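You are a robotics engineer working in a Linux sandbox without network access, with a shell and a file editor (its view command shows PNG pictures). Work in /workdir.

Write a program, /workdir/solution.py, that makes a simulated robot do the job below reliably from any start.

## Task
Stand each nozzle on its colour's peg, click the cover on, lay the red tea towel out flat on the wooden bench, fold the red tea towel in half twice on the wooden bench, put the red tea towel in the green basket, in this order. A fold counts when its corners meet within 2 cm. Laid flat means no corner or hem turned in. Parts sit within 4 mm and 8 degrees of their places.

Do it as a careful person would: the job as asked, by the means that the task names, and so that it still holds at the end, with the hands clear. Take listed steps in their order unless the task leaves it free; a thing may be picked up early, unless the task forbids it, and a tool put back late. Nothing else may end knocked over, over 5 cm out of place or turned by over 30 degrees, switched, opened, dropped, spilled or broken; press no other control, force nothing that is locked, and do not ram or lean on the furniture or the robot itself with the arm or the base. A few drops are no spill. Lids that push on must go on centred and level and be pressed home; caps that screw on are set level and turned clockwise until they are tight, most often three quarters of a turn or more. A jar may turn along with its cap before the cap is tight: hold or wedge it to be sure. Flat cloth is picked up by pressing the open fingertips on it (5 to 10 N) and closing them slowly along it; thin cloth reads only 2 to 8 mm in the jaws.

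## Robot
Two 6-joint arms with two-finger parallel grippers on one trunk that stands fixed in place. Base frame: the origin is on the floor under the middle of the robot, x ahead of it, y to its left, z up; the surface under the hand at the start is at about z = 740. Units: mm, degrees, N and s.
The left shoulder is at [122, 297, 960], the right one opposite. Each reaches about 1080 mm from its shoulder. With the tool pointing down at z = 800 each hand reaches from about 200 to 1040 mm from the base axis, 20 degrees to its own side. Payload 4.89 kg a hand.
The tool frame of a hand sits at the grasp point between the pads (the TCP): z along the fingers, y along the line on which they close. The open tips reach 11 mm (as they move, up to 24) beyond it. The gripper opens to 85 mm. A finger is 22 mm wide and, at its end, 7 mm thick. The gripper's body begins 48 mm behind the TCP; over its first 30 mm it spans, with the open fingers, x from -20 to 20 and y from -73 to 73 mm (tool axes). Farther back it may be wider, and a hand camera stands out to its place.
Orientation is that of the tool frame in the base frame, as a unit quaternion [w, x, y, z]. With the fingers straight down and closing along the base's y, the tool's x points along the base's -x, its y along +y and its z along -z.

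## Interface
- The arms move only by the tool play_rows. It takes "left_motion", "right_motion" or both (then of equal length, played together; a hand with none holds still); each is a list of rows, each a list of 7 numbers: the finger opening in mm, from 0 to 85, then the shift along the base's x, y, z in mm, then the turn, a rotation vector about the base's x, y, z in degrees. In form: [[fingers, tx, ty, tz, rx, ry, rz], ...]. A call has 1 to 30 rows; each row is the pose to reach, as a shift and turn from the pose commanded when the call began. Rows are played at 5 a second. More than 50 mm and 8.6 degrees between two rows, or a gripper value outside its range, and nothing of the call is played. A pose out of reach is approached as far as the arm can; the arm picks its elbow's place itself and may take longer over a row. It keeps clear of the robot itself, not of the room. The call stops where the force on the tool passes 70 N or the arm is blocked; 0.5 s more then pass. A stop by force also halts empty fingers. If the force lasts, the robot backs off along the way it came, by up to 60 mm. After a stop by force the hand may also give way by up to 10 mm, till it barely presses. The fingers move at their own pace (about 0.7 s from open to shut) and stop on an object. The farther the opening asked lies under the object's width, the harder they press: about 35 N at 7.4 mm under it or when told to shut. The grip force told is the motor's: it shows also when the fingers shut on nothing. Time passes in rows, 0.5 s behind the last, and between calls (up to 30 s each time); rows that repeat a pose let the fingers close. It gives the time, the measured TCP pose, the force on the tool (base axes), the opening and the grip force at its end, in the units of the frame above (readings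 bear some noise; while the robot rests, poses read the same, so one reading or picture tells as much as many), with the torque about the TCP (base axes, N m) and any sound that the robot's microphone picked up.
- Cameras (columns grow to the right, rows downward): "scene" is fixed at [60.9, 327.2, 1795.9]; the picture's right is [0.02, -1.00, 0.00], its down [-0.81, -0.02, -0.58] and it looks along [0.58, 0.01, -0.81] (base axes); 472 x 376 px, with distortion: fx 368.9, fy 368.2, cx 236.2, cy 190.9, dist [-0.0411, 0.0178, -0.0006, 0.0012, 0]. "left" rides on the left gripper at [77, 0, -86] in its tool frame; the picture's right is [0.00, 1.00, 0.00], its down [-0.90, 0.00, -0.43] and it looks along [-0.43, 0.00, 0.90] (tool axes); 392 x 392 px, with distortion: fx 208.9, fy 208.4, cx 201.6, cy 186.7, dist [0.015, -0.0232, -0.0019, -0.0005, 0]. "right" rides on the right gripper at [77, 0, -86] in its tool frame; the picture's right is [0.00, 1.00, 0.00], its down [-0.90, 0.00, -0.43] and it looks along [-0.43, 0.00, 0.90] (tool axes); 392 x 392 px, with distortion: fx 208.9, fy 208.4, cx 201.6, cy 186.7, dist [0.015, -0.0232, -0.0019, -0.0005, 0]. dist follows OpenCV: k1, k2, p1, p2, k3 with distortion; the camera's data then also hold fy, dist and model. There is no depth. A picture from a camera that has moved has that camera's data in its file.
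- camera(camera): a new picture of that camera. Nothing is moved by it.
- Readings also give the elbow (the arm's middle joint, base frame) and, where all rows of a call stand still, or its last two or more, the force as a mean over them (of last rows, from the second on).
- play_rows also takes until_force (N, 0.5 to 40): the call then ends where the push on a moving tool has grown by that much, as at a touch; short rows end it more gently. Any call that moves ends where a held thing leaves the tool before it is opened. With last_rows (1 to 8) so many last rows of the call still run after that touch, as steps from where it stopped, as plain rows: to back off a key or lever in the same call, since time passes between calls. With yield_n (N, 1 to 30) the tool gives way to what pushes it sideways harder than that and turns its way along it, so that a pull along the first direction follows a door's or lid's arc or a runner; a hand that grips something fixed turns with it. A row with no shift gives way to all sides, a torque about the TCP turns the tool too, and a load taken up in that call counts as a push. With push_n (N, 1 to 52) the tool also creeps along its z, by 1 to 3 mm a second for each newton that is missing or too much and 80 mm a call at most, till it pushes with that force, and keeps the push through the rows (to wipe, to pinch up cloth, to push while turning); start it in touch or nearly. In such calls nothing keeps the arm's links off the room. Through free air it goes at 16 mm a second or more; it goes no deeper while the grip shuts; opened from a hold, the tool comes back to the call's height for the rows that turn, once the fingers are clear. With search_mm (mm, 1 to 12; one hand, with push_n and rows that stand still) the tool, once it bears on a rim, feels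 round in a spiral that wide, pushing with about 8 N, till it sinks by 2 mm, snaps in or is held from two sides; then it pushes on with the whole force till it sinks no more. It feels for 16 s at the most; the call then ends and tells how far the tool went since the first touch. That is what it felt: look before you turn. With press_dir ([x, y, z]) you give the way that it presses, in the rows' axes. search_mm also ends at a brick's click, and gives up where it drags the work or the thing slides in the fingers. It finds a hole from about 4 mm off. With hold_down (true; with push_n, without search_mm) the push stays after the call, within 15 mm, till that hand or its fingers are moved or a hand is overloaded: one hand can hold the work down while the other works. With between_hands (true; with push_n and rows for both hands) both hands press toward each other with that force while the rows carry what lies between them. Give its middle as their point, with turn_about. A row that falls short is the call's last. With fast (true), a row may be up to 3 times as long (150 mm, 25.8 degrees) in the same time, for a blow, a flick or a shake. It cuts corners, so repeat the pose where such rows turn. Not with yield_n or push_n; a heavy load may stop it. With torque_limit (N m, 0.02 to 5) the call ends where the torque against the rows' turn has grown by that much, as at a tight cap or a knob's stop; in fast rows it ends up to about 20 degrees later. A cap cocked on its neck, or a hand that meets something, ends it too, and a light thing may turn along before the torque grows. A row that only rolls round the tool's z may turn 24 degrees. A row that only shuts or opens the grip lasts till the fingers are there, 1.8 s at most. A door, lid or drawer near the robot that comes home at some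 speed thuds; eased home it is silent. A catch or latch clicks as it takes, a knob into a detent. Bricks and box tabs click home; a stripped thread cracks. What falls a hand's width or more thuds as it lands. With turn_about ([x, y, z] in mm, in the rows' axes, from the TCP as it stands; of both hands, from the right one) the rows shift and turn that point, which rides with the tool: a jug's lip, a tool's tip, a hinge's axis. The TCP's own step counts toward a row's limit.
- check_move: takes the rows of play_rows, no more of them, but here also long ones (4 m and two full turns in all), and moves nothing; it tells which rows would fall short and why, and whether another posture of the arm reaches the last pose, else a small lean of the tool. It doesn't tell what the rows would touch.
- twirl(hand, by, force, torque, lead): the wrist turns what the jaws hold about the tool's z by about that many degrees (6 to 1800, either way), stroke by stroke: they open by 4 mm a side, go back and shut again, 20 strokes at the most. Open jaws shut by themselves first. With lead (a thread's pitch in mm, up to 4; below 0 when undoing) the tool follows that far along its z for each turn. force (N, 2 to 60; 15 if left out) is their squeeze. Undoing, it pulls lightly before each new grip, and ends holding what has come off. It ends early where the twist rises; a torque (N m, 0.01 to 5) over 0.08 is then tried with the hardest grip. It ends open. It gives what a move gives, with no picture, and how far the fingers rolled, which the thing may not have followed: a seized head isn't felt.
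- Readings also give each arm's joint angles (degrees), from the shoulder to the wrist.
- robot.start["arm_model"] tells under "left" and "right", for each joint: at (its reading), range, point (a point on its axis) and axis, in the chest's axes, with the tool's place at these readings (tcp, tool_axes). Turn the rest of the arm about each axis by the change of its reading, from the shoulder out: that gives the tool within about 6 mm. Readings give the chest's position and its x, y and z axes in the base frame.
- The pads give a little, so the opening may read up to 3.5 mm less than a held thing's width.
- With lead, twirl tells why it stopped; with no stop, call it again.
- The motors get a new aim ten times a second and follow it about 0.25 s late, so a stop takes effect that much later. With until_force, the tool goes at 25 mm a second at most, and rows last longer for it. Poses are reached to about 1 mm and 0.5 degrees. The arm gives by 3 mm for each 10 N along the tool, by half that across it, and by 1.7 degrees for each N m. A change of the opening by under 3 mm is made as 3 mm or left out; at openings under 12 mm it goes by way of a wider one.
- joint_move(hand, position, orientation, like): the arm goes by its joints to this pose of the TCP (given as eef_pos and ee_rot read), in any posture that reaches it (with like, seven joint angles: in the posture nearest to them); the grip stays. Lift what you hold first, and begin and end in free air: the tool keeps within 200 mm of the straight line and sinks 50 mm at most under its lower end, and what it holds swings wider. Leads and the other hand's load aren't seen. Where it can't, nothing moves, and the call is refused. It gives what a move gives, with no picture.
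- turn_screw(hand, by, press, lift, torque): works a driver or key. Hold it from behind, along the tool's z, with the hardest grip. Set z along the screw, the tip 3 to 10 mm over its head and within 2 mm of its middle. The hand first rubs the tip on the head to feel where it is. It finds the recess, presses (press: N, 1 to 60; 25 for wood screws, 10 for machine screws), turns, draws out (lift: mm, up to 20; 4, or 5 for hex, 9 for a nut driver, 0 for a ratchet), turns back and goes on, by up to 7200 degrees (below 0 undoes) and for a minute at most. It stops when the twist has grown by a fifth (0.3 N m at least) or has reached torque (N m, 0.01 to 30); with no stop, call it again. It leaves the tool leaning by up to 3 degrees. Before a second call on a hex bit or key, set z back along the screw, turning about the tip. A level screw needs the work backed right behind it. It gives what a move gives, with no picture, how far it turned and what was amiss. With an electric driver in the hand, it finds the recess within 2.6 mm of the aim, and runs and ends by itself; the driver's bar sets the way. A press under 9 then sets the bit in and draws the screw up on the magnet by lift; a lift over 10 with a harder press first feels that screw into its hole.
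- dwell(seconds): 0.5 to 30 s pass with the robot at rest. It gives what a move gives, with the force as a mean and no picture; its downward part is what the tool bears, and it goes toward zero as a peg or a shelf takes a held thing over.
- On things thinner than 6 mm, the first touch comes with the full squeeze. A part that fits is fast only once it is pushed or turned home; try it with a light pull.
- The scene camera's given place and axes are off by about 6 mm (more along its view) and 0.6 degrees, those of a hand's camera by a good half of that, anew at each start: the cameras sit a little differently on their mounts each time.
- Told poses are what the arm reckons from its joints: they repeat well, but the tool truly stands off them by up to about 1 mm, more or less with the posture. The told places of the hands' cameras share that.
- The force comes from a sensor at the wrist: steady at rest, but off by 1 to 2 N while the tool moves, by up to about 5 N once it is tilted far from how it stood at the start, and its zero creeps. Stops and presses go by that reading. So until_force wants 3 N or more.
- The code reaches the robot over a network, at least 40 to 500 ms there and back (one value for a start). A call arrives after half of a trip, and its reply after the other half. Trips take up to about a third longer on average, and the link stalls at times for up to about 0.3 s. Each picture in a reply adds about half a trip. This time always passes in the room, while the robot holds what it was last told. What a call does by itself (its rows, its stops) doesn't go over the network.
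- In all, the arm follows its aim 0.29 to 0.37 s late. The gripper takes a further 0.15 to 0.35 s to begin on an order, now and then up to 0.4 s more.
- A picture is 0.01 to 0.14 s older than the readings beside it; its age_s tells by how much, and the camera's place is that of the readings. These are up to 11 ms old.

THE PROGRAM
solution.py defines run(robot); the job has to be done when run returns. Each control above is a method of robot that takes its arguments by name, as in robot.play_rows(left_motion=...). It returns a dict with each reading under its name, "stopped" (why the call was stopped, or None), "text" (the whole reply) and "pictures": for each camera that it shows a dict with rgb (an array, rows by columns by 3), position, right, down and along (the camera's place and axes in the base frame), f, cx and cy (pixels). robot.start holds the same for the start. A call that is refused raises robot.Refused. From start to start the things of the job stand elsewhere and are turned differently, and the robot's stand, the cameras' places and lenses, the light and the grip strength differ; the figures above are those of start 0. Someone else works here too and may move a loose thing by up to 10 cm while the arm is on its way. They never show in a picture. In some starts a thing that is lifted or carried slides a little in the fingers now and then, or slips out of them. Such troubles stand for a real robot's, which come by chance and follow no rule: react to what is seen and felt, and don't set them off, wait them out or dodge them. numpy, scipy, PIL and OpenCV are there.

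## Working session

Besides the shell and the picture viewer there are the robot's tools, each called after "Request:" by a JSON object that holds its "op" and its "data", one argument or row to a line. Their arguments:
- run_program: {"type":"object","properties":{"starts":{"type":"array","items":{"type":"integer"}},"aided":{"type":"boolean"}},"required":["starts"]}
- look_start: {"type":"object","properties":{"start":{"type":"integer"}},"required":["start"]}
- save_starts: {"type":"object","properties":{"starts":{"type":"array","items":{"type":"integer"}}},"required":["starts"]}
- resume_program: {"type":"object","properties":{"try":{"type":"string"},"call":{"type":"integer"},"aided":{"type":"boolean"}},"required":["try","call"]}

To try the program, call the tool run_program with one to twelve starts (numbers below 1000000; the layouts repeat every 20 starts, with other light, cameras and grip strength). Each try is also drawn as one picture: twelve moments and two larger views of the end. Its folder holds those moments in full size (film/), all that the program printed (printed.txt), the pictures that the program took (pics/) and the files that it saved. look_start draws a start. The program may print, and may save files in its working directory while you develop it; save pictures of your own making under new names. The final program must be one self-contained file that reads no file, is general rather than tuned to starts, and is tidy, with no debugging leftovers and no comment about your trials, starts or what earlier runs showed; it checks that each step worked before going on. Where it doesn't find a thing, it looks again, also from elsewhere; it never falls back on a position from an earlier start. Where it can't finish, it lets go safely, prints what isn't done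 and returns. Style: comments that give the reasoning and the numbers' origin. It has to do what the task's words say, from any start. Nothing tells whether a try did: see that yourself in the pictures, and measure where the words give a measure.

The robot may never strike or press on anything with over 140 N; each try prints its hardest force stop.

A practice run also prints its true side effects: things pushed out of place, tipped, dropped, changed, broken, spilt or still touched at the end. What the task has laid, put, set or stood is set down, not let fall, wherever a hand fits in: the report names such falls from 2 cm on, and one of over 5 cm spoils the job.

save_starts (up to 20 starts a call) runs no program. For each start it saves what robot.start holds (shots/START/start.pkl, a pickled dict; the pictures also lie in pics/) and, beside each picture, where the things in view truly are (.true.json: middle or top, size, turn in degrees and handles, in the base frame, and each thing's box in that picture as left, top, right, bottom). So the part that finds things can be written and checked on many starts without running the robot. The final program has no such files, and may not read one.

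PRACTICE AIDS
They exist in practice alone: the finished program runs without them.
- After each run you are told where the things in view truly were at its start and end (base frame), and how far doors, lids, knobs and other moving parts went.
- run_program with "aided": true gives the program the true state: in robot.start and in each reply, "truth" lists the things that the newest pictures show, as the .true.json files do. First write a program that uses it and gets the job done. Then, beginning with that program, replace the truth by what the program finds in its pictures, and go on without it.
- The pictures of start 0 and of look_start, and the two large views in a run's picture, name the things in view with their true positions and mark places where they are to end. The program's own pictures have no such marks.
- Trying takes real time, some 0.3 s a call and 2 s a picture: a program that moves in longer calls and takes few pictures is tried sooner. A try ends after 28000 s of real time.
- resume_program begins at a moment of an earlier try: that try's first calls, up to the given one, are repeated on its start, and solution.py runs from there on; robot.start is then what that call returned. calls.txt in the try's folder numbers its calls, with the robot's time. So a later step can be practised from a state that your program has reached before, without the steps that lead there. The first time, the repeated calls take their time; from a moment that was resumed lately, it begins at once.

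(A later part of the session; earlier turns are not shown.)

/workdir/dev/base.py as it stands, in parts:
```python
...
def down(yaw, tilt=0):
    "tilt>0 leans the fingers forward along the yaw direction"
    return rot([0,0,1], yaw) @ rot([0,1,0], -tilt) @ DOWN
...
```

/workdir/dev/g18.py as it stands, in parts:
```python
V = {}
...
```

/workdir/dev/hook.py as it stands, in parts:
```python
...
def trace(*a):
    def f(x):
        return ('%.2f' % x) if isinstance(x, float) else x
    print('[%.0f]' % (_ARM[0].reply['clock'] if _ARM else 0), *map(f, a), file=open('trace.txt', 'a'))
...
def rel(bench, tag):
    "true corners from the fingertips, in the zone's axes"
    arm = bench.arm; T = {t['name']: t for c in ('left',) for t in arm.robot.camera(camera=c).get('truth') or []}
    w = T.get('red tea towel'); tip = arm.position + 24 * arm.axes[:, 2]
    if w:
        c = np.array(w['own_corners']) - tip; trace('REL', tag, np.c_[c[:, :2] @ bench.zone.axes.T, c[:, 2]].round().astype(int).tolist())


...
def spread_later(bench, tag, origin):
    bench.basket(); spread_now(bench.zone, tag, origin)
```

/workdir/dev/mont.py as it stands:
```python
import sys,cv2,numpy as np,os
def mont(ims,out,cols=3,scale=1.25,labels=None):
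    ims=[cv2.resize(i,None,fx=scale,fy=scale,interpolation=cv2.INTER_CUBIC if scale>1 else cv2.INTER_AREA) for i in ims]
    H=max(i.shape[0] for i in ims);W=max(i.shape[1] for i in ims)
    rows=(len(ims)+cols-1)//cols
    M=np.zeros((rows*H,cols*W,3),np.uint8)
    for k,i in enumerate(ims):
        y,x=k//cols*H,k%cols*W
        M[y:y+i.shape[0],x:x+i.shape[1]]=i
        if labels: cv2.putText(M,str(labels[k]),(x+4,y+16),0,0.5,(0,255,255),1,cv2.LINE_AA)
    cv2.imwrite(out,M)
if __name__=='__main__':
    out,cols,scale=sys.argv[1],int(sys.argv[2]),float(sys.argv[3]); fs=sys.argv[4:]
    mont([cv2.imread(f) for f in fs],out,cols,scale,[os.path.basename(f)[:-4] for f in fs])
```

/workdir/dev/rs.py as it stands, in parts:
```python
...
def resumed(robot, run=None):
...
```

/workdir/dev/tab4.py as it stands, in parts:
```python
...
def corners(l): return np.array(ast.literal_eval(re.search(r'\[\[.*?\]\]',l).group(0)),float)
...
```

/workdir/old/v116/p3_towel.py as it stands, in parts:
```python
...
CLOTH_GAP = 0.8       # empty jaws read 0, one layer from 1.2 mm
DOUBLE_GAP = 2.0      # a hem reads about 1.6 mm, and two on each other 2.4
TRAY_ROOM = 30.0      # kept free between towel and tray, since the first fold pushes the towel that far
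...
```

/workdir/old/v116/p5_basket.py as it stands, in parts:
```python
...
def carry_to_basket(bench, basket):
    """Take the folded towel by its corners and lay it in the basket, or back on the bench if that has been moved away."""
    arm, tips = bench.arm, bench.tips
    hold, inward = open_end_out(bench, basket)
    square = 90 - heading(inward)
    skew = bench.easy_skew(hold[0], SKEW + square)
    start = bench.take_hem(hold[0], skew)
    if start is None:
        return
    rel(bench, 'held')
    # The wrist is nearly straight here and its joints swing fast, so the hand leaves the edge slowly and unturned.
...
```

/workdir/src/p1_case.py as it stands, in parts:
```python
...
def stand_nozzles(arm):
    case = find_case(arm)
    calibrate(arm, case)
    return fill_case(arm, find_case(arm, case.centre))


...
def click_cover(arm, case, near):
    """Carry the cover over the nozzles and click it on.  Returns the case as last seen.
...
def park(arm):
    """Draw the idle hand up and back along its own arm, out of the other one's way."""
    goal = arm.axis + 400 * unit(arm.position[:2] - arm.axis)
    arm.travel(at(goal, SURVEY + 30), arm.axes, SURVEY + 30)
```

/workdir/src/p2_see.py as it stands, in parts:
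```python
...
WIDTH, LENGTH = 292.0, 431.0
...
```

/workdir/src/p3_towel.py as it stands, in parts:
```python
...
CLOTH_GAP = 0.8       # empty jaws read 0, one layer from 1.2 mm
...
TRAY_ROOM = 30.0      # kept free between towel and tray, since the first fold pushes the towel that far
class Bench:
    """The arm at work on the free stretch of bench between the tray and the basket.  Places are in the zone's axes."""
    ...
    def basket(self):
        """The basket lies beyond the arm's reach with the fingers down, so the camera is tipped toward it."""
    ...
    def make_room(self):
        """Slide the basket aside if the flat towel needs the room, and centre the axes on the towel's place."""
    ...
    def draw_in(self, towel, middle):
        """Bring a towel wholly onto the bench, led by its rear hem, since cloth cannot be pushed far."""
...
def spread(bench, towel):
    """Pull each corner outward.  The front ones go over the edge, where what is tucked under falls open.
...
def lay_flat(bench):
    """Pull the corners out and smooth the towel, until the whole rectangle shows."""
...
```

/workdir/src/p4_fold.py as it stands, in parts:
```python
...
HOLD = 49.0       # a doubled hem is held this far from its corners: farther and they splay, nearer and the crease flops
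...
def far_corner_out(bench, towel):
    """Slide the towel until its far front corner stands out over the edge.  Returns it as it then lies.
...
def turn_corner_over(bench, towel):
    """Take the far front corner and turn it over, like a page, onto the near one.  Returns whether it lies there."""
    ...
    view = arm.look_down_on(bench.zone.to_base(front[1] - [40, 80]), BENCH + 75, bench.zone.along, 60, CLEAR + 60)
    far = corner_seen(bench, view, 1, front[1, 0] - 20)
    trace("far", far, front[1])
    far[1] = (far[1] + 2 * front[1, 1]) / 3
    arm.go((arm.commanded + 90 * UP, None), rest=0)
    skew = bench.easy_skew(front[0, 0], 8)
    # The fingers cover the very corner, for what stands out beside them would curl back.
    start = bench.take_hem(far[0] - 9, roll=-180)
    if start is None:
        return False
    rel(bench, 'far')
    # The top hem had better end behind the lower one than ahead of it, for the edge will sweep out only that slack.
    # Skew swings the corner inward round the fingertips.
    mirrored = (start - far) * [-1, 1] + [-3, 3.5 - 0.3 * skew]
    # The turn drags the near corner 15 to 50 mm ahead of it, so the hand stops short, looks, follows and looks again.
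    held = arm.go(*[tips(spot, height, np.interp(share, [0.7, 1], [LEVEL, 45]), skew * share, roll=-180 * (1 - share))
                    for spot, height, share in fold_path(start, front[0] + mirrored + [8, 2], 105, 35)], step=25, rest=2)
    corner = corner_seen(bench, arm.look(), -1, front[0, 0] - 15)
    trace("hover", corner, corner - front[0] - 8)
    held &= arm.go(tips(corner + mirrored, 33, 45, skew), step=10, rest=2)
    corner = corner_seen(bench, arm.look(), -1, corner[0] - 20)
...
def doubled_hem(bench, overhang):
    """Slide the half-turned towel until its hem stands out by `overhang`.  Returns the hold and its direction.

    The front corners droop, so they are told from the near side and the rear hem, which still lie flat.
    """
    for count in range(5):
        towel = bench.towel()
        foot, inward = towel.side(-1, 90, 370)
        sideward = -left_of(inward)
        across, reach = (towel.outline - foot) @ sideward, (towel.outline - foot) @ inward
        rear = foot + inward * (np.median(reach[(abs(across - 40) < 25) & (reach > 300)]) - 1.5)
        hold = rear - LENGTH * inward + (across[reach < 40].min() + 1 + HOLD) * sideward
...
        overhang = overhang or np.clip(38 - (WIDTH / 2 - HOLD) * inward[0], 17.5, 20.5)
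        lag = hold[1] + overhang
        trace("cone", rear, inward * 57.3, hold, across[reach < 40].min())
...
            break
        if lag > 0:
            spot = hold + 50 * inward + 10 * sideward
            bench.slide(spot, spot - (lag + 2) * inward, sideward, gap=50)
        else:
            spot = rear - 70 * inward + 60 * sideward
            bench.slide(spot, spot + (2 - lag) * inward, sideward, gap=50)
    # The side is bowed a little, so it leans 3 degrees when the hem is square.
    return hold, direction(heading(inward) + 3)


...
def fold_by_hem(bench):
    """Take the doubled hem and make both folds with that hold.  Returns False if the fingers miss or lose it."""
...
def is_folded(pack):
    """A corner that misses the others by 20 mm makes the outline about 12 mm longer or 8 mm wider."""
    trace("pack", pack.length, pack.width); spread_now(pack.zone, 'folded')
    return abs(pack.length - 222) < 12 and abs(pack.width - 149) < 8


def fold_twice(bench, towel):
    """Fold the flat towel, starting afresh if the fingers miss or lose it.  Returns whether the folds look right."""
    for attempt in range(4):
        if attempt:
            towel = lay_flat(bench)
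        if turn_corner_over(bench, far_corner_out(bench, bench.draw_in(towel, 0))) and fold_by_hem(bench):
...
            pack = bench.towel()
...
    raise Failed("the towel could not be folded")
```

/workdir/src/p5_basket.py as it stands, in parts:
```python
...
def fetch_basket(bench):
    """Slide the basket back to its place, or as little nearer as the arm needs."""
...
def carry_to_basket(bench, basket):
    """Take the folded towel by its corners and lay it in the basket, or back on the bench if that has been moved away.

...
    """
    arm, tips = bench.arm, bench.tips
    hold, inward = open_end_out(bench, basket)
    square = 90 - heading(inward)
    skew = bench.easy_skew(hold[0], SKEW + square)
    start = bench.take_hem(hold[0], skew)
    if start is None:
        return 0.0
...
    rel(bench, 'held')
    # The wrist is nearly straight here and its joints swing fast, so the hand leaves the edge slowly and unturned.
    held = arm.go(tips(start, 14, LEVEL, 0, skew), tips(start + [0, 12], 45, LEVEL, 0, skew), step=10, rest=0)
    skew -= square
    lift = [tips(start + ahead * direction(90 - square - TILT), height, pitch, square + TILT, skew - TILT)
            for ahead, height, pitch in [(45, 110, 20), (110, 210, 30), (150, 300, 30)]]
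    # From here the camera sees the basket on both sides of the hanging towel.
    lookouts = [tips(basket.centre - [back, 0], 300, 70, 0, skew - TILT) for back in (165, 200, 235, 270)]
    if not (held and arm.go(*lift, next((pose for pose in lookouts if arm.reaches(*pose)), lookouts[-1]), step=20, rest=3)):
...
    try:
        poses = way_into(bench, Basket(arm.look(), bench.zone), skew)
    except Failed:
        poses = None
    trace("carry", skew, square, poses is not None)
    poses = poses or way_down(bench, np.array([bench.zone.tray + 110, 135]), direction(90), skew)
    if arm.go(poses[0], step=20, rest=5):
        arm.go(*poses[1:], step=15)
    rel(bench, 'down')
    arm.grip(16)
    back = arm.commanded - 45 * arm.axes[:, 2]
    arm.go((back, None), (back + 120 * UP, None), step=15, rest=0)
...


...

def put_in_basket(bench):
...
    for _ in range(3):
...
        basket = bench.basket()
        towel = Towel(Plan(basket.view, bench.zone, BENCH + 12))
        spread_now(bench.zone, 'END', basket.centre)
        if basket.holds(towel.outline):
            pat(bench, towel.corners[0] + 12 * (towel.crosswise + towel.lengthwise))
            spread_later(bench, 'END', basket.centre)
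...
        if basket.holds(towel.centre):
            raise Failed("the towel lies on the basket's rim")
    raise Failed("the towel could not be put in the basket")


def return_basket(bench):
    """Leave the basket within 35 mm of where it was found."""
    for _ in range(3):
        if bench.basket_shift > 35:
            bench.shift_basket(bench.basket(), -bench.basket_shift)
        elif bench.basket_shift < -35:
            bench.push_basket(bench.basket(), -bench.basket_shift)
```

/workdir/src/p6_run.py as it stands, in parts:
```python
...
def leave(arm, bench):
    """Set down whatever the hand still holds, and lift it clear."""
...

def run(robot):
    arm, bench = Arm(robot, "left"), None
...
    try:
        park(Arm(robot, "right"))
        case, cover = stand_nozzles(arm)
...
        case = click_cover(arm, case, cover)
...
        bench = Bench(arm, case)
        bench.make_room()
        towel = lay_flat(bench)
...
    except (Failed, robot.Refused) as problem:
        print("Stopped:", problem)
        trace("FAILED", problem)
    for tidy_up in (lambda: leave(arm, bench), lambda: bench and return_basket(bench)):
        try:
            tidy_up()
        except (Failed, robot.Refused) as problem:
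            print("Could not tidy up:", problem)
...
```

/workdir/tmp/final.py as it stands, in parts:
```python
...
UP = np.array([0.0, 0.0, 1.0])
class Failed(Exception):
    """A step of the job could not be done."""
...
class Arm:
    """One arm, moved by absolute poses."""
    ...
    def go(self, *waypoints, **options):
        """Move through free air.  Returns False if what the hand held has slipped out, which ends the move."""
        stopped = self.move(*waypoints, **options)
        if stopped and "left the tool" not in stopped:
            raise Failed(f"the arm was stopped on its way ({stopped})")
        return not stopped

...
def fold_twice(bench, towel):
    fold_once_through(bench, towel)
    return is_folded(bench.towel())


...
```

```bash
cd /workdir; python3 - <<'E'
s=open('src/p4_fold.py').read()
s=s.replace("np.clip(38 - (WIDTH / 2 - HOLD) * inward[0], 17, 21)","np.clip(38 - (WIDTH / 2 - HOLD) * inward[0], 17.5, 20.5)")
s=s.replace("if count == 4 or abs(lag) < 3.3:","if count == 4 or -3.3 < lag < 2.2:")
s=s.replace("# Left to choose, keep the crease of a slanting hem within 37 mm of the edge, or all of the hem would hang down.",
 "# A slanting hem gets less: once its crease stands out by 40 mm, all of it hangs down.")
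a=s.index("def fold_twice(")
s=s[:a]+'''def fold_twice(bench, towel):
    """Fold the flat towel, starting afresh if the fingers miss or lose it.  Returns whether the folds look right."""
    for attempt in range(4):
        if attempt:
            towel = lay_flat(bench)
        if turn_corner_over(bench, far_corner_out(bench, bench.draw_in(towel, 0))) and fold_by_hem(bench):
            # A pinch takes all layers, so the towel can be laid out again only if it shows more than a quarter of itself.
            pack = bench.towel()
            if is_folded(pack) or pack.share < 0.28:
                return is_folded(pack)
    raise Failed("the towel could not be folded")
'''
open('src/p4_fold.py','w').write(s)
s=open('src/p3_towel.py').read()
s=s.replace("DOUBLE_GAP = 2.0      # a hem reads about 1.6 mm, and two on each other 2.4","DOUBLE_GAP = 2.15     # a hem reads up to 2.1 mm, and two on each other about 2.4\nFOURFOLD_GAP = 3.3    # four read about 4.2 mm")
open('src/p3_towel.py','w').write(s)
s=open('src/p5_basket.py').read()
s=s.replace('''    """Take the folded towel by its corners and lay it in the basket, or back on the bench if that has been moved away."""
''','''    """Take the folded towel by its corners and lay it in the basket, or back on the bench if that has been moved away.

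    Returns how thick it felt.
    """
''')
s=s.replace('''    if start is None:
        return
    rel(bench, 'held')
''','''    if start is None:
        return 0.0
    thickness = arm.gap
    rel(bench, 'held')
''')
s=s.replace('''lookouts[-1]), step=20, rest=3)):
        return
''','''lookouts[-1]), step=20, rest=3)):
        return thickness
''')
s=s.replace('''    arm.go((back, None), (back + 120 * UP, None), step=15, rest=0)
''','''    arm.go((back, None), (back + 120 * UP, None), step=15, rest=0)
    return thickness
''')
s=s.replace('''def put_in_basket(bench):
    for _ in range(3):
        carry_to_basket(bench, fetch_basket(bench))
''','''def put_in_basket(bench):
    """Returns whether the fingers felt all four layers at the towel's corners."""
    for _ in range(3):
        thickness = carry_to_basket(bench, fetch_basket(bench))
''')
s=s.replace('''            spread_later(bench, 'END', basket.centre)
            return
''','''            spread_later(bench, 'END', basket.centre)
            return thickness > FOURFOLD_GAP
''')
open('src/p5_basket.py','w').write(s)
s=open('src/p6_run.py').read()
a=s.index("def run(")
s=s[:a]+'''def run(robot):
    arm, bench = Arm(robot, "left"), None
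    done = {"nozzles": False, "cover": False, "laying flat": False, "folding": False, "basket": False}
    try:
        park(Arm(robot, "right"))
        case, cover = stand_nozzles(arm)
        done["nozzles"] = True
        case = click_cover(arm, case, cover)
        done["cover"] = True
        bench = Bench(arm, case)
        bench.make_room()
        towel = lay_flat(bench)
        done["laying flat"] = True
        done["folding"] = fold_twice(bench, towel)
        done["folding"] &= put_in_basket(bench)
        done["basket"] = True
    except (Failed, robot.Refused) as problem:
        print("Stopped:", problem)
        trace("FAILED", problem)
    for tidy_up in (lambda: leave(arm, bench), lambda: bench and return_basket(bench)):
        try:
            tidy_up()
        except (Failed, robot.Refused) as problem:
            print("Could not tidy up:", problem)
    print("Done." if all(done.values()) else "Not done: " + ", ".join(step for step in done if not done[step]))
    trace("TODO", [step for step in done if not done[step]])
'''
open('src/p6_run.py','w').write(s)
E
cat dev/t5.py dev/t7.py dev/mk.sh; cat > dev/g20.py <<'E'
_dh = doubled_hem; V = {}
def doubled_hem(bench, overhang):
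    return _dh(bench, overhang or V.get('first'))
@guarded
def run(robot):
    global DOUBLE_GAP
    bench, v = resumed(robot); V.update(v); DOUBLE_GAP = 1.0
    fold_by_hem(bench); is_folded(bench.towel())
    DOUBLE_GAP = 2.15; V.clear()
    trace('RESULT', fold_twice(bench, lay_flat(bench)))
E
python3 dev/q.py g20 "[dict(run='116',first=12)]"
```

```text
run = guarded(run)
@guarded
def run(robot):
    arm = Arm(robot, "left")
    park(Arm(robot, "right"))
    case = find_case(arm); calibrate(arm, case); case = find_case(arm, case.centre)
    bench = Bench(arm, case)
    bench.make_room()
    fold_twice(bench, lay_flat(bench))
    put_in_basket(bench)
    leave(arm, bench); return_basket(bench)
cd /workdir; cat src/p*.py dev/hook.py ${1:+dev/$1.py} > solution.py; python3 -m py_compile solution.py
first 126
```

Request:
{"op": "resume_program", "data": {
  "try": "116_start96",
  "call": 200,
  "aided": true
}}

```text
start 96: the program ran to its end; ended at 836 s after 144 calls; force stops 0; side effects: tips towel on the floor; picture: runs/126_start96/film.png
truly, at the start (base frame, mm): red piping nozzle middle [548.0, 268.0, 766.0], turned -135.0 degrees; orange piping nozzle middle [438.0, 293.0, 766.0], turned -135.0 degrees; yellow piping nozzle middle [615.0, 201.0, 766.0], turned -135.0 degrees; green piping nozzle middle [481.0, 335.0, 766.0], turned -135.0 degrees; blue piping nozzle middle [573.0, 158.0, 766.0], turned -135.0 degrees; purple piping nozzle middle [506.0, 226.0, 766.0], turned -135.0 degrees; case cover middle [575.0, 405.0, 784.0], turned -135.0 degrees; red tea towel middle [812.0, 530.0, 759.0], its own corners [[909.0, 532.0, 741.0], [893.0, 458.0, 741.0], [693.0, 573.0, 741.0], [820.0, 677.0, 741.0]], 26% lying open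; wooden bench top [960.0, 397.0, 740.0], turned -135.0 degrees; towel basket top [1008.0, 721.0, 744.0], turned -119.0 degrees; nozzle tray middle [582.0, 302.0, 746.0], turned -135.0 degrees; nozzle case middle [685.0, 295.0, 765.0], turned -135.0 degrees; nozzle leaflet middle [919.0, 23.0, 873.0], turned -136.0 degrees
truly, at the end (base frame, mm): red piping nozzle middle [659.0, 266.0, 782.0], turned 118.0 degrees; orange piping nozzle middle [697.0, 255.0, 782.0], turned -137.0 degrees; yellow piping nozzle middle [724.0, 283.0, 782.0], turned -97.0 degrees; green piping nozzle middle [715.0, 320.0, 782.0], turned 151.0 degrees; blue piping nozzle middle [678.0, 331.0, 782.0], turned -106.0 degrees; purple piping nozzle middle [650.0, 305.0, 782.0], turned -53.0 degrees; case cover middle [687.0, 294.0, 793.0], turned -103.0 degrees; red tea towel middle [695.0, 758.0, 15.0], its own corners [[593.0, 717.0, 18.0], [598.0, 788.0, 31.0], [646.0, 646.0, 1.0], [728.0, 778.0, 1.0]], 27% lying open; wooden bench top [960.0, 397.0, 740.0], turned -135.0 degrees; towel basket top [1040.0, 753.0, 744.0], turned -119.0 degrees; nozzle case middle [687.0, 294.0, 765.0], turned -136.0 degrees
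```

```bash
cd /workdir; cat runs/126*/trace.txt | grep -v "free end\|goal\|skew\|REL hang\|REL down\|slide\|lags" | sed 's/seen.*//' | cut -c1-150; python3 dev/mont.py /tmp/m.jpg 6 0.4 runs/126*/v*.jpg
```

```text
[432] VARIANT {'run': '116', 'first': 12}
[433] TOWEL 0 doubled_h [[133, 240], [-89, 412], [-191, -9], [-194, -9]] [1, 1, -3, 15] 0.59 32 
[433] cone [-100.6  408. ] [12.6 55.9] [-151.4  -22.4] -4.80
[443] TOWEL 1 doubled_h [[132, 241], [-86, 421], [-193, 0], [-196, 2]] [1, 1, 4, 14] 0.59 32 
[443] cone [-97.  417.2] [13.  55.8] [-152.3  -12.5] -6.12
[456] hem -150.11 2.10 [-2.2 -0.1  1.8]
[456] snapped 0.00
[456] REL held [[282, 244, -7], [64, 424, -7], [-42, 8, -5], [-46, 8, 8]]
[477] REL drawn [[-96, -416, -11], [-81, -423, -7], [-44, 4, -6], [-44, 15, -4]]
[481] TOWEL 2 fold_by_h [[-147, 12], [-132, 4], [-119, 207], [-114, 245]] [1, 5, 168, 176] 0.31 182 
[496] TOWEL 3 run [[-149, 12], [-132, 4], [-146, 118], [-139, 7]] [1, 3, 1, 13] 0.26 31 
[496] pack 222.08 167.24
[496] SPREAD folded 114 114 [[-149, 12, 1], [-132, 4, 3], [-146, 118, 1], [-139, 7, 13]] 0.26 31
[498] TOWEL 4 lay_flat [[-149, 12], [-132, 4], [-146, 118], [-139, 7]] [1, 3, 1, 13] 0.26 31 
[515] pull [-121.   29.] [np.float64(-127.0), np.float64(-25.0)] True 2.80
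[521] TOWEL 5 spread [[-156, -5], [-145, -18], [-162, 59], [-147, -32]] [-44, -50, 1, -43] 0.23 29 
[539] pull [-36.  29.] [np.float64(127.0), np.float64(30.214015732375287)] True 3.50
[545] TOWEL 6 spread [[14, -10], [32, -18], [-2, 43], [36, -30]] [-49, -51, 1, -49] 0.21 27 
[561] TOWEL 7 spread [[49, 171], [69, 171], [14, 266], [72, 172]] [1, 3, 1, 12] 0.26 28 
[575] TOWEL 8 spread [[-41, 209], [-22, 213], [-96, 295], [-35, 218]] [1, 3, 1, 9] 0.26 26 
[575] flat? 25.59 136.59 222.39
[594] pull [-39. 238.] [np.float64(-127.0), np.float64(-25.0)] True 2.80
[600] TOWEL 9 spread [[-133, -20], [-110, -27], [-166, 51], [-128, -30]] [-38, -39, 1, -28] 0.25 24 
[613] pull [-32.  29.] [np.float64(127.0), np.float64(10.1726455889941)] True 3.50
[619] TOWEL 10 spread [[39, -12], [66, -23], [-4, 2], [46, -27]] [-72, -73, 2, -55] 0.22 26 
[635] TOWEL 11 spread [[64, 158], [91, 157], [24, 248], [74, 167]] [1, 2, 1, 7] 0.26 25 
[649] TOWEL 12 spread [[-47, 210], [-21, 210], [-95, 296], [-39, 219]] [1, 2, 1, 6] 0.27 25 
[649] flat? 25.79 136.23 221.63
[664] pull [-48. 244.] [np.float64(-127.0), np.float64(-25.0)] True 2.10
[670] TOWEL 13 spread [[-36, 153], [-11, 160], [-122, 172], [-120, -26]] [1, 1, 1, -26] 0.31 36 
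[683] pull [-46.  31.] [np.float64(127.0), np.float64(-65.0)] True 3.10
[690] TOWEL 14 spread [[-33, 150], [3, 152], [-7, 7], [41, -29]] [1, 1, 8, -170] 0.30 25 
[705] TOWEL 15 spread [[26, 308], [61, 305], [-7, -9], [28, -21]] [1, 1, -13, -27] 0.47 23 
[719] TOWEL 16 spread [[-106, 361], [-66, 365], [-31, 44], [8, 36]] [1, 1, 1, 2] 0.47 20 
[719] flat? 47.50 88.43 141.28
[731] pull [-19.  74.] [np.float64(-127.0), np.float64(-70.0)] True 2.40
[737] TOWEL 17 spread [[-132, 275], [-84, 254], [-142, -3], [-113, -18]] [1, 1, -106, -118] 0.39 18 
[750] pull [-14.  30.] [np.float64(127.0), np.float64(-31.472409675949052)] True 2.10
[756] TOWEL 18 spread [[-56, 156], [14, 132], [-36, -6], [-7, -22]] [1, 1, -249, -266] 0.23 15 
[772] TOWEL 19 spread [[-13, 377], [59, 353], [24, -15], [43, -32]] [1, 1, -31, -30] 0.50 14 
[786] TOWEL 20 spread [[-140, 398], [-56, 389], [14, 2], [35, -1]] [1, 1, 1, 10] 0.52 15 
[786] flat? 51.57 74.45 141.52
[798] TOWEL 21 smooth [[-147, 441], [-73, 401], [-141, 15], [-122, 7]] [1, 1, 1, 10] 0.51 15 
[798] flat? 50.60 75.35 143.92
[809] pull [-119.   30.] [np.float64(-127.0), np.float64(-70.0)] True 2.40
[816] TOWEL 22 spread [[-182, 323], [-103, 294], [-149, -3], [-131, -20]] [1, 1, -93, -102] 0.43 15 
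[830] pull [-28.  30.] [np.float64(127.0), np.float64(-54.12010869992832)] True 2.10
[836] CRASH ution.py", line 1205, in lay_flat |     towel = spread(bench, towel) |   File "solution.py", line 1180, in spread |     towel = bench.towe
```

View /tmp/m.jpg

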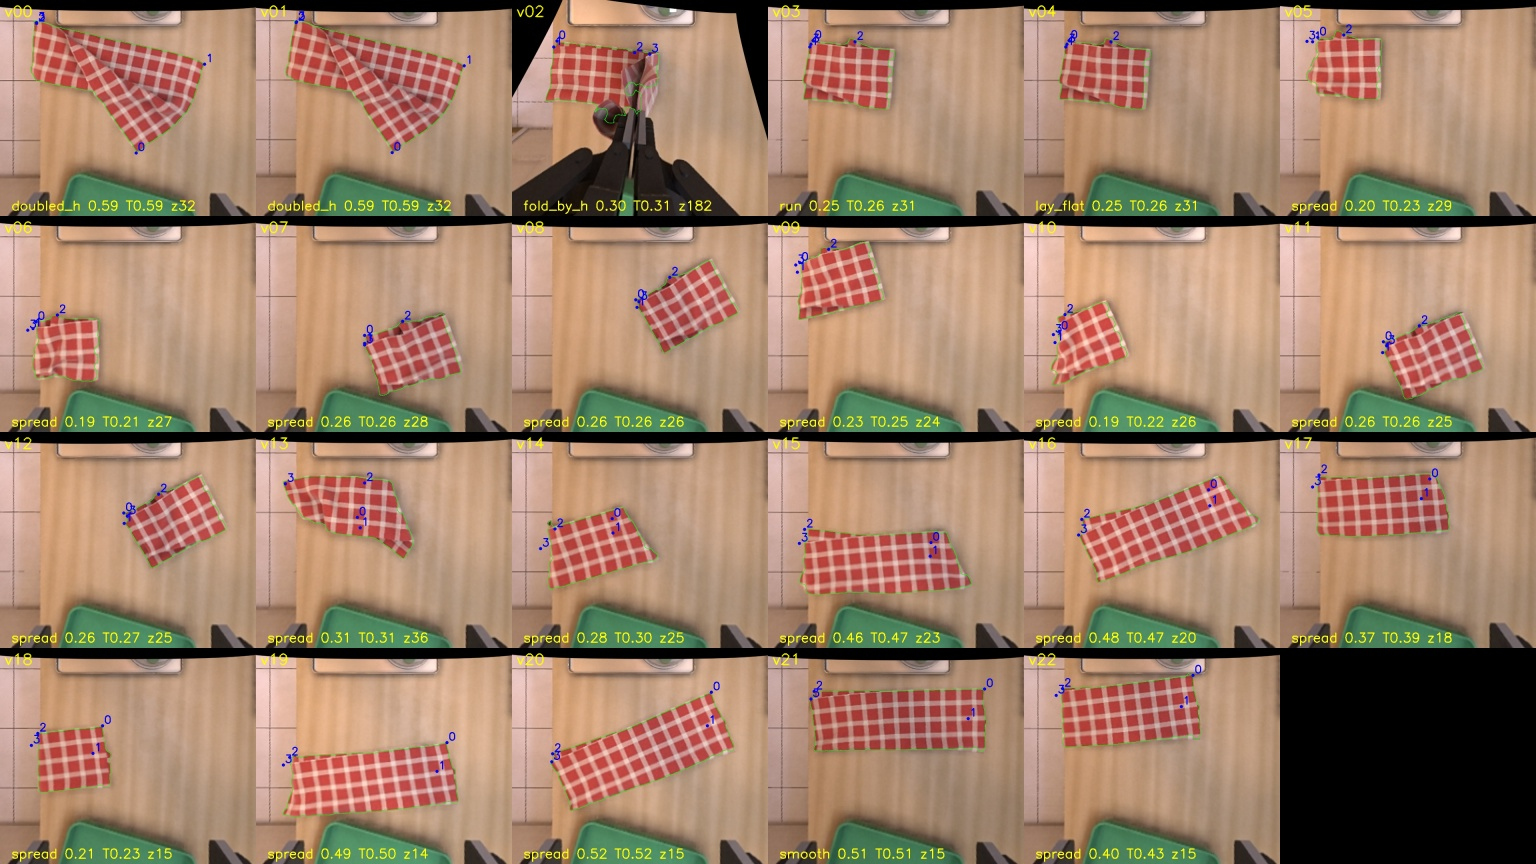

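```bash
cd /workdir; for d in runs/11[0-6]_*; do [ -f $d/trace.txt ] && awk -v d=$(basename $d) '/ pull /{p++; if(p%2==1||1) s=s" p"} /flat\?/{s=s" "int($3)} /front/{exit} END{if(s!="")print d, s}' $d/trace.txt; done | awk '{n=gsub(/ p/," p"); if(n>2 || $4<80) print}'; ls -d runs/11[0-6]_* | wc -l
```

```text
115_start68  p p 77 95 98 98
115_start72  p p 76 97
115_start75  p p 74 89 98 99 99
115_start77  p p p 75 96 97 98 98
115_start78  p p 74 88 98 99
115_start79  p p p 73 88 97 98 99 99
115_start82  p p 75 86 97 98 98 98
115_start85  p p 73 87 97 99 99
116_start89  p p p 97 99
116_start90  p p 74 87 98 98 99
116_start92  p p 78 96 98 99
116_start93  p p p 77 97 98 98 98
116_start94  p p 72 88 97 99
116_start95  p p 75 90 98 99 99
116_start98  p p p 97 99
116_start99  p p 72 93 97 99 98 98
29
```

```bash
cd /workdir; python3 - <<'E'
s=open('src/p4_fold.py').read()
a=s.index("            # A pinch takes all layers, so the towel can be laid"); b=s.index('    raise Failed("the towel could not be folded")')
s=s[:a]+"            return is_folded(bench.towel())\n"+s[b:]
open('src/p4_fold.py','w').write(s)
s=open('src/p3_towel.py').read()
s=s.replace('''            towel = spread(bench, towel)
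        shares = [0, 0]
''','''            towel = spread(bench, towel)
        # A towel that lies doubled only follows the pulls, and more of them would draw it off the bench.
        if attempt > 1 and towel.share < 0.6:
            break
        shares = [0, 0]
''')
open('src/p3_towel.py','w').write(s)
E
python3 dev/final.py; wc solution.py; cat src/p1_case.py
```

```text
long lines [] 1588 lines
 1587 10510 79933 solution.py


# ------------------------------------------------------------------------------------------- nozzles and cover

# Sizes of the parts, measured in close pictures.  Profiles are (height, radius) from the foot up.
TRAY = BENCH + 4.0
CASE_FLOOR = TRAY + 16.0
CASE_RADIUS = 65.0
RING = 38.8                                             # the six pegs stand on a ring of this radius
PEG = [(0, 16.0), (0.1, 10.0), (26, 3.0)]               # on its coloured disc
NOZZLE = [(0, 15.5), (8, 15.5), (10, 14.0), (44, 6.0)]
COVER_HEIGHT = 81.0                                     # with the knob
KNOB_RADIUS, KNOB_HEIGHT = 12.0, 16.0

# Hue range and least saturation of each paint; wood and the steel tray stay under a saturation of 0.45.
PAINTS = {"red": (-20, 9, 0.42), "orange": (10, 32, 0.55), "yellow": (37, 70, 0.45),
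          "green": (78, 175, 0.23), "blue": (200, 242, 0.35), "purple": (250, 330, 0.28)}


def paint_blobs(view, colour):
    """Masks of the separate patches of one paint."""
    low, high, saturation = PAINTS[colour]
    hsv = view.hsv()
    mask = ((hsv[..., 0] - low) % 360 < high - low) & (hsv[..., 1] > saturation) & (hsv[..., 2] > 0.1)
    labels, count = ndimage.label(ndimage.binary_opening(mask))
    sizes = np.bincount(labels.ravel())
    blobs = []
    for label in range(1, count + 1):
        if 30 < sizes[label] < 9000:
            # The parts are nearly convex, and the hull takes in a nozzle's dark mouth.
            hull = cv2.convexHull(cv2.findNonZero((labels == label).astype(np.uint8)))
            blob = cv2.fillConvexPoly(np.zeros(mask.shape, np.uint8), hull, 1) > 0
            if sizes[label] > 0.6 * blob.sum():
                blobs.append(blob)
    return blobs


def middle_of(mask):
    moments = cv2.moments(mask.astype(np.float32))
    return np.array([moments["m10"], moments["m01"]]) / max(moments["m00"], 1e-9)


def silhouette(view, foot, profile, axis=UP):
    """How a turned solid with its foot at this point looks in the view."""
    across = unit(np.cross(axis, [0.6, 0.8, 0.001]))
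    ring = direction(np.arange(0, 360, 12)) @ np.array([across, np.cross(axis, across)])
    rims = [view.pixels(foot + height * np.asarray(axis) + radius * ring) for height, radius in profile]
    fine = np.zeros([3 * size for size in view.rgb.shape[:2]], np.uint8)
    for pair in zip(rims, rims[1:]):
        hull = cv2.convexHull(np.round((np.vstack(pair) * 3 + 1) * 16).astype(np.int32))
        cv2.fillConvexPoly(fine, hull, 255, shift=4)
    return cv2.resize(fine, view.rgb.shape[1::-1], interpolation=cv2.INTER_AREA).astype(np.float32) / 255


def overlap(model, mask):
    return float(np.minimum(model, mask).sum() / max(np.maximum(model, mask).sum(), 1))


def fit_upright(view, blob, z, profile):
    """Where an upright solid on the plane z stands if the blob is its picture, and how well the shapes agree."""
    seen = view.on_plane(middle_of(blob), z + 10)
    xy = seen.copy()
    for _ in range(3):
        model = silhouette(view, at(xy, z), profile)
        if model.sum() < 10:
            return xy, 0.0
        xy = xy + seen - view.on_plane(middle_of(model), z + 10)
    return xy, overlap(silhouette(view, at(xy, z), profile), blob)


def disc_centre(view, xy):
    """Centre a guess on the rim of a peg's disc, where the colour changes fastest toward the white floor."""
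    rgb = view.rgb.astype(np.float32) + 4
    tint = rgb / rgb.sum(axis=2, keepdims=True)
    spokes, radii = direction(np.arange(0, 360, 10)), np.arange(12.0, 20.1, 0.5)
    for _ in range(4):
        samples = view.sample(tint, at(xy + radii[None, :, None] * spokes[:, None], CASE_FLOOR))
        change = (np.diff(samples, axis=1) ** 2).sum(axis=2) + 1e-12
        rim = change @ (radii[1:] - 0.25) / change.sum(axis=1)
        xy = xy + 2 * (rim - rim.mean()) @ spokes / len(spokes)
    return xy


class Case:
    """The case as one view shows it: its `centre` and each colour's `peg`."""

    def __init__(self, view, blobs):
        self.view = view
        self.seen = {colour: fit_upright(view, blob, CASE_FLOOR, PEG)[0] for colour, blob in blobs.items()}
        self.from_above = distance(view.position[:2], np.mean(list(self.seen.values()), axis=0)) < 25
        if self.from_above:
            self.seen = {colour: disc_centre(view, xy) for colour, xy in self.seen.items()}
        self.centre = np.mean(list(self.seen.values()), axis=0)
        # The pegs make a regular hexagon, which averages out the error of each.
        angles = {colour: heading(xy - self.centre) for colour, xy in self.seen.items()}
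        phase = heading(direction(6 * np.array(list(angles.values()))).sum(axis=0)) / 6
        self.peg = {colour: self.centre + RING * direction(angle - wrap(angle - phase, 60))
                    for colour, angle in angles.items()}
        self.error = max(distance(self.peg[colour], self.seen[colour]) for colour in self.peg)

    def mouth(self, colour):
        """Brightness at the place of a seated nozzle's tip, over that of the paint round it."""
        value = self.view.hsv()[..., 2]
        tip = np.array([circle(self.peg[colour], CASE_FLOOR + NOZZLE[-1][0], radius) for radius in (0.5, 1.5, 2.5)])
        paint = circle(self.peg[colour], CASE_FLOOR + 10, 12.5)[None]
        return float(np.percentile(self.view.sample(value, tip), 20) / np.median(self.view.sample(value, paint)))

    def empty(self):
        """Colours with no nozzle seated: a nozzle shows its dark mouth, where a bare peg is as bright as its disc."""
        return [colour for colour in PAINTS if self.mouth(colour) > 0.65]

    def stands_in(self, view):
        """Whether a later view shows the filled case unmoved.  A held cover may veil half of the nozzles."""
        misses = [min((distance(fit_upright(view, blob, CASE_FLOOR, NOZZLE)[0], peg) for blob in paint_blobs(view, colour)),
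                      default=np.inf) for colour, peg in self.peg.items()]
        trace("through cover", np.array(misses))
        return sorted(misses)[2] < 4


def case_in(view):
    """Six patches of different paints on a ring of the right size, or None."""
    blobs = {colour: sorted(paint_blobs(view, colour), key=np.sum, reverse=True) for colour in PAINTS}
    if not all(blobs.values()):
        return None
    spots = {colour: np.array([view.on_plane(middle_of(blob), CASE_FLOOR + 8) for blob in found])
             for colour, found in blobs.items()}
    best = None
    for four in itertools.product(*(spots[colour] for colour in ("yellow", "green", "blue", "purple"))):
        rough = np.mean(four, axis=0)
        if distance(four, rough).max() > 1.5 * RING:
            continue
        # Of each paint take the largest patch there; the pale rim of the orange disc can pass for red.
        chosen = {colour: blobs[colour][np.argmax(distance(spots[colour], rough) < 1.7 * RING)] for colour in PAINTS}
        case = Case(view, chosen)
        # The leaflet's drawing of the case stands high over the bench, so its ring comes out too wide.
        if case.error < (best.error if best else 6):
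            best = case
    return best


SURVEY = BENCH + 340.0     # the fingers pass over the leaflet, the tallest thing on the bench (265 mm)
CLEAR = BENCH + 120.0      # the fingers pass over the cover on its case (90 mm)


def search_places(arm):
    """Places all over the arm's reach; a picture from the survey height covers some 600 mm."""
    return [arm.axis + reach * direction(angle)
            for reach, angle in [(450, -22), (450, 15), (650, -15), (480, -45), (650, 15), (450, 50)]]


def measure_case(arm, near, yaw=None, z=CLEAR + 25):
    """The case from straight above, if it is about there."""
    yaw = arm.outward(near) if yaw is None else yaw
    for _ in range(3):
        # The picture ends 16 degrees behind the vertical, so stand back a little to keep every tip in it.
        case = case_in(arm.look_down_on(near - 6 * direction(yaw), z, yaw))
        if case is None or case.from_above:
            return case
        near = case.centre
    return None


def find_case(arm, near=None, yaw=None):
    """Measure the case where it last was, or else search for it from high up."""
    case = None if near is None else measure_case(arm, near, yaw)
    for place in search_places(arm):
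        if case:
            break
        rough = case_in(arm.look_down_on(place, SURVEY, height=SURVEY))
        case = rough and measure_case(arm, rough.centre)
    if case is None:
        raise Failed("the nozzle case was not found")
    return case


def calibrate(arm, case):
    """Find how the camera sits on its mount (some 3 mm off its told place) from four views of the pegs.

    Turning the hand round the case tells the camera's shift, a second height its tilt, and the ring's size its distance.
    """
    middle = arm.outward(case.centre)
    cases = [case] + [measure_case(arm, case.centre, middle + turn, z)
                      for z, turn in [(CLEAR + 10, 95), (CLEAR + 130, 30), (CLEAR + 10, -75)]]
    cases = [other for other in cases if other and distance(other.centre, case.centre) < 15]
    pixels = [other.view.pixels(at([other.seen[colour] for colour in PAINTS], CASE_FLOOR)) for other in cases]
    angles = np.array([heading(case.peg[colour] - case.centre) for colour in PAINTS])

    def misfit(values):
        mount, pegs = values[:6], at(values[6:8] + RING * direction(angles + values[8]), CASE_FLOOR)
        # Pixels are good to 0.4, and the mount to 3 mm and 0.4 degrees.
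        errors = [(View(other.view.picture, mount).pixels(pegs) - seen).ravel() / 0.4
                  for other, seen in zip(cases, pixels)]
        return np.concatenate(errors + [mount / [3, 3, 3, 0.4, 0.4, 0.4]])

    fit = least_squares(misfit, [*arm.mount, *case.centre, 0], loss="soft_l1")
    arm.mount = fit.x[:6]
    trace("calibration", arm.mount, len(cases), np.sqrt(np.mean(fit.fun ** 2)) * 0.4)


def loose_nozzles(view, colour, case, least):
    """Places outside the case where the view may show the nozzle of this colour standing."""
    blobs, places = paint_blobs(view, colour), []
    for blob in blobs:
        xy, agreement = fit_upright(view, blob, TRAY, NOZZLE)
        if agreement > least and CASE_RADIUS + 8 < distance(xy, case.centre) < 450:
            # A red check of the towel has others round it; a nozzle stands alone.
            around = silhouette(view, at(xy, TRAY + 10), [(0, 42), (1, 42)]) > 0.5
            if sum((other & around).any() for other in blobs) == 1:
                places.append(xy)
    return places


def agreed(sightings):
    """A place that two views give alike.  What is drawn on the leaflet stands higher and shifts between views."""
    for first, second in itertools.combinations(sightings, 2):
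        for p, q in itertools.product(first, second):
            if distance(p, q) < 5:
                return (p + q) / 2
    return None


def find_cover(views, middle, half):
    """The clear cover shows by its edges only: search a square for the centre round which its circles fit all views.

    Returns it with its score: 1.2 to 1.7 for the cover, and up to 0.9 for anything else.
    """
    rims = [(TRAY, CASE_RADIUS, 1.0), (TRAY + COVER_HEIGHT, KNOB_RADIUS, 0.6),
            (TRAY + COVER_HEIGHT - KNOB_HEIGHT, KNOB_RADIUS, 0.4)]
    steps = np.arange(-half, half + 1.0)
    grid = middle + np.stack(np.meshgrid(steps, steps), axis=-1)
    score = np.zeros(grid.shape[:2], np.float32)
    for view in views:
        grey = np.log(cv2.cvtColor(view.rgb, cv2.COLOR_RGB2GRAY).astype(np.float32) + 8)
        for z, radius, weight in rims:
            plan = cv2.GaussianBlur(view.sample(grey, at(grid, z)), (0, 0), 1.5)
            dx, dy = cv2.Sobel(plan, -1, 1, 0) / 8, cv2.Sobel(plan, -1, 0, 1) / 8
            # Edge directions with doubled angles, so that light-to-dark and dark-to-light count alike; faint
            # edges count nearly as much as strong ones.
            strength = dx * dx + dy * dy + 0.006 ** 2
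            span = np.arange(-radius - 4, radius + 5)
            x, y = np.meshgrid(span, span)
            band = np.exp(-0.5 * (np.hypot(x, y) - radius) ** 2)
            band *= weight / band.sum() / np.maximum(x * x + y * y, 1)
            score += cv2.filter2D((dx * dx - dy * dy) / strength, -1, band * (x * x - y * y))
            score += cv2.filter2D(2 * dx * dy / strength, -1, band * 2 * x * y)
        # No vivid colour shows through the cover, which tells it from the bare case and its round nozzles.
        vivid = view.sample(view.hsv()[..., 1], at(grid, TRAY + COVER_HEIGHT - KNOB_HEIGHT)) > 0.55
        score -= 4 * cv2.blur(vivid.astype(np.float32), (71, 71))
    peak = np.unravel_index(np.argmax(score), score.shape)
    return grid[peak], float(score[peak] / len(views))


def grasp_yaw(arm, xy, obstacles):
    """The heading that keeps the open fingers and their links farthest from (centre, radius) obstacles."""
    def room(yaw):
        hand = xy + np.outer([-55, -30, 30, 55], direction(yaw + 90))
        return min([distance(hand, centre).min() - radius for centre, radius in obstacles] + [45])
    middle = arm.outward(xy)
    return max(middle + np.arange(-90, 90, 5), key=lambda yaw: room(yaw) - 0.02 * abs(yaw - middle))


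def survey_tray(arm, case, colours):
    """Places of the loose nozzles and of the cover.  Views are added round the case until all are seen twice."""
    back = unit(arm.axis - case.centre)
    views, covers, sightings = [], [], {colour: [] for colour in colours}
    # The camera looks ahead, so it stands on the robot's side of what it is to see.
    for nearer, side in [(190, 60), (190, -60), (90, 0), (270, 0), (140, 150), (140, -170), (0, -70), (0, 70)]:
        place = case.centre + nearer * back + side * left_of(back)
        place = arm.axis + unit(place - arm.axis) * max(distance(place, arm.axis), 300)
        views.append(arm.look_down_on(place, SURVEY - 30, gap=85, height=SURVEY - 30))
        for colour in colours:
            sightings[colour].append(loose_nozzles(views[-1], colour, case, 0.52))
        places = {colour: agreed(sightings[colour]) for colour in colours}
        places = {colour: xy for colour, xy in places.items() if xy is not None}
        covers.append(find_cover(views[-2:], case.centre, 380))
        cover, score = max(covers, key=lambda found: found[1])
        trace("survey", list(places), cover, score)
        if len(views) > 1 and len(places) == len(colours) and score > 1:
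            break
    return places, cover


def pick_nozzle(arm, colour, xy, yaw, case):
    """Take the nozzle by its foot, the only part of it that is not a cone.  Returns whether it is held."""
    gap = 42.0
    for turn in (0, 90, 45):
        axes = downward(arm.easy_yaw(xy, yaw + turn))
        arm.travel(at(xy, TRAY + 100), axes, CLEAR, gap)
        # It may have been moved while the arm was on its way.
        seen = [place for place in loose_nozzles(arm.look(), colour, case, 0.56) if distance(place, xy) < 10]
        if not seen:
            return False
        trace(colour, "nozzle", seen[0], distance(seen[0], xy))
        xy = seen[0]
        # The foot is only 8 mm high, so feel for the surface.  An early touch is the tray's rim or a neighbour.
        touch = at(xy, TRAY + tip_reach(gap))
        arm.move((touch + 55 * UP, axes), (touch + 11 * UP, axes), step=20)
        arm.move((touch - 8 * UP, axes), step=3, rest=0, until_force=4)
        trace("touch", arm.position - touch)
        if arm.position[2] < touch[2] + 2:
            arm.move((at(xy, arm.position[2] + 2.5), axes), rest=0)
            if 26 < arm.grip(20) < 33:
                return True
            arm.grip(gap)
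    return False


def place_nozzle(arm, colour, case):
    """Lower the held nozzle over its peg.  Returns the case as last seen."""
    def yaw():
        # The nozzles leave 8 mm between neighbours, so one finger goes inside the ring and one outside.
        return arm.easy_yaw(case.centre, heading(case.peg[colour] - case.centre) + 90)

    case = find_case(arm, case.centre, yaw())
    trace("case", case.centre, case.error, np.array([case.mouth(c) * 10 for c in PAINTS]), arm.gap, true_off(case.centre, 'nozzle case'))
    if arm.gap < 26:
        return case
    axes = downward(yaw())
    seat = at(case.peg[colour], CASE_FLOOR + 1 + tip_reach(31))
    arm.travel(seat + 45 * UP, axes, CLEAR - 20)
    arm.move((seat + 14 * UP, axes), step=15)
    arm.move((seat - 4 * UP, axes), step=3, rest=0, until_force=4)
    trace("set", arm.position - seat, arm.gap)
    arm.grip(41)
    arm.move((arm.position + 55 * UP, None), step=20, rest=0)
    return case


def fill_case(arm, case):
    """Stand the missing nozzles on their pegs.  Returns the filled case and where the cover was seen."""
    for _ in range(5):
        places, cover = survey_tray(arm, case, case.empty())
        for colour in list(places):
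            xy = places.pop(colour)
            obstacles = [(other, 16) for other in places.values()] + [(cover, CASE_RADIUS), (case.centre, 45)]
            if pick_nozzle(arm, colour, xy, grasp_yaw(arm, xy, obstacles), case):
                case = place_nozzle(arm, colour, case)
        case = find_case(arm, case.centre)
        trace("case", case.centre, case.error, np.array([case.mouth(c) * 10 for c in PAINTS]))
        if not case.empty():
            return case, cover
    raise Failed("no nozzle stands on these pegs: " + ", ".join(case.empty()))


def stand_nozzles(arm):
    case = find_case(arm)
    calibrate(arm, case)
    return fill_case(arm, find_case(arm, case.centre))


def locate_cover(arm, case, near):
    """The loose cover from straight above.  If it is not where it was seen, the tray is surveyed again."""
    for _ in range(6):
        cover, score = find_cover([arm.look_down_on(near, CLEAR + 40, gap=60, height=CLEAR + 40)], near, 160)
        trace("cover", cover, score)
        if score > 0.95 and distance(cover, near) < 6:
            return cover
        near = cover if score > 0.95 else survey_tray(arm, case, [])[1]
    raise Failed("the cover was not found")


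def knob_at(xy, foot):
    """Where the TCP holds the knob of a cover whose rim stands at the height `foot`: the tips clear its top by 2 mm."""
    return at(xy, foot + COVER_HEIGHT - KNOB_HEIGHT + 2 + tip_reach(2 * KNOB_RADIUS))


def holds_knob(arm):
    return abs(arm.gap - 2 * KNOB_RADIUS) < 4


def take_knob(arm, xy):
    """Grip the cover's knob.  Returns whether it is held."""
    yaw, knob = arm.outward(xy), knob_at(xy, TRAY)
    arm.travel(knob + 55 * UP, downward(yaw + 45), CLEAR + 40, gap=45)
    if arm.move((knob, None), step=4, until_force=4):
        # The fingertips have met the cover early, so it does not stand flat on the tray.
        arm.go((arm.position + 4 * UP, None), rest=0)
    else:
        # Each grip centres the cover along the line on which the fingers close, so two at right angles centre it fully.
        arm.grip(15)
        arm.grip(45)
        arm.go((knob, downward(yaw - 45)))
    arm.grip(0)
    trace("knob", arm.position - knob, arm.gap)
    return holds_knob(arm)


def press_home(arm):
    """Press the cover down; its catch takes about 30 N.  Returns whether that was heard to snap."""
    for push in (20, 36, 45):
        arm.play([(0, arm.commanded, arm.axes)] * 7, push_n=push)
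        trace("push", push, arm.position, arm.force, arm.reply.get("heard"))
        if "snap" in str(arm.reply.get("heard")):
            return True
    return False


def set_cover_on(arm, case, height):
    """Set the held cover on the case.  Returns whether it has come down over the nozzles."""
    seat = knob_at(case.centre, TRAY + 9.5)       # its rim rides on the case's catch
    if not (arm.go((at(case.centre, height), None), step=25) and arm.go((seat + 18 * UP, None), step=12)):
        return False
    arm.move((seat - 8 * UP, None), step=3, until_force=5)
    trace("cover touch", arm.position - seat, arm.gap)
    # A knob that has slid down in the fingers makes it touch a little early.
    return holds_knob(arm) and arm.position[2] < seat[2] + 12


def try_cover(arm, case, near, home):
    """With the knob in the fingers at `near`, click the cover on, or else stand it at `home`.  Returns whether it is on."""
    off = distance(near, case.centre)
    if off < 4 and press_home(arm):
        return True
    lifted = arm.commanded[2] + 75                # the rim clears the nozzles' tips, 60 mm over the tray
    if not arm.go((at(near, lifted), None), step=15):
        return False
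    # A cover that has lain on the case sits askew in the fingers.
    if off > 2 * CASE_RADIUS - 8:
        unmoved = case.stands_in(arm.look_down_on(case.centre, lifted, height=lifted))
        if unmoved and holds_knob(arm) and set_cover_on(arm, case, lifted) and press_home(arm):
            return True
    if holds_knob(arm):
        arm.travel(knob_at(home, TRAY + 25), arm.axes, lifted)
        arm.move((knob_at(home, TRAY - 8), None), step=3, until_force=4)
    return False


def click_cover(arm, case, near):
    """Carry the cover over the nozzles and click it on.  Returns the case as last seen.

    If it slips out it may land anywhere, even on the case, and is sought anew.
    """
    home = near = locate_cover(arm, case, near)
    for _ in range(6):
        clicked = take_knob(arm, near) and try_cover(arm, case, near, home)
        arm.grip(45)
        arm.go((at(arm.position[:2], CLEAR + 40), None), rest=0)
        if clicked:
            return case
        near = locate_cover(arm, case, home)
        if distance(near, case.centre) > 2 * CASE_RADIUS - 8:
            case = find_case(arm, case.centre)
            if case.empty():
                case, near = fill_case(arm, case)
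            near = locate_cover(arm, case, near)
    raise Failed("the cover did not click on")


def park(arm):
    """Draw the idle hand up and back along its own arm, out of the other one's way."""
    goal = arm.axis + 400 * unit(arm.position[:2] - arm.axis)
    arm.travel(at(goal, SURVEY + 30), arm.axes, SURVEY + 30)
```

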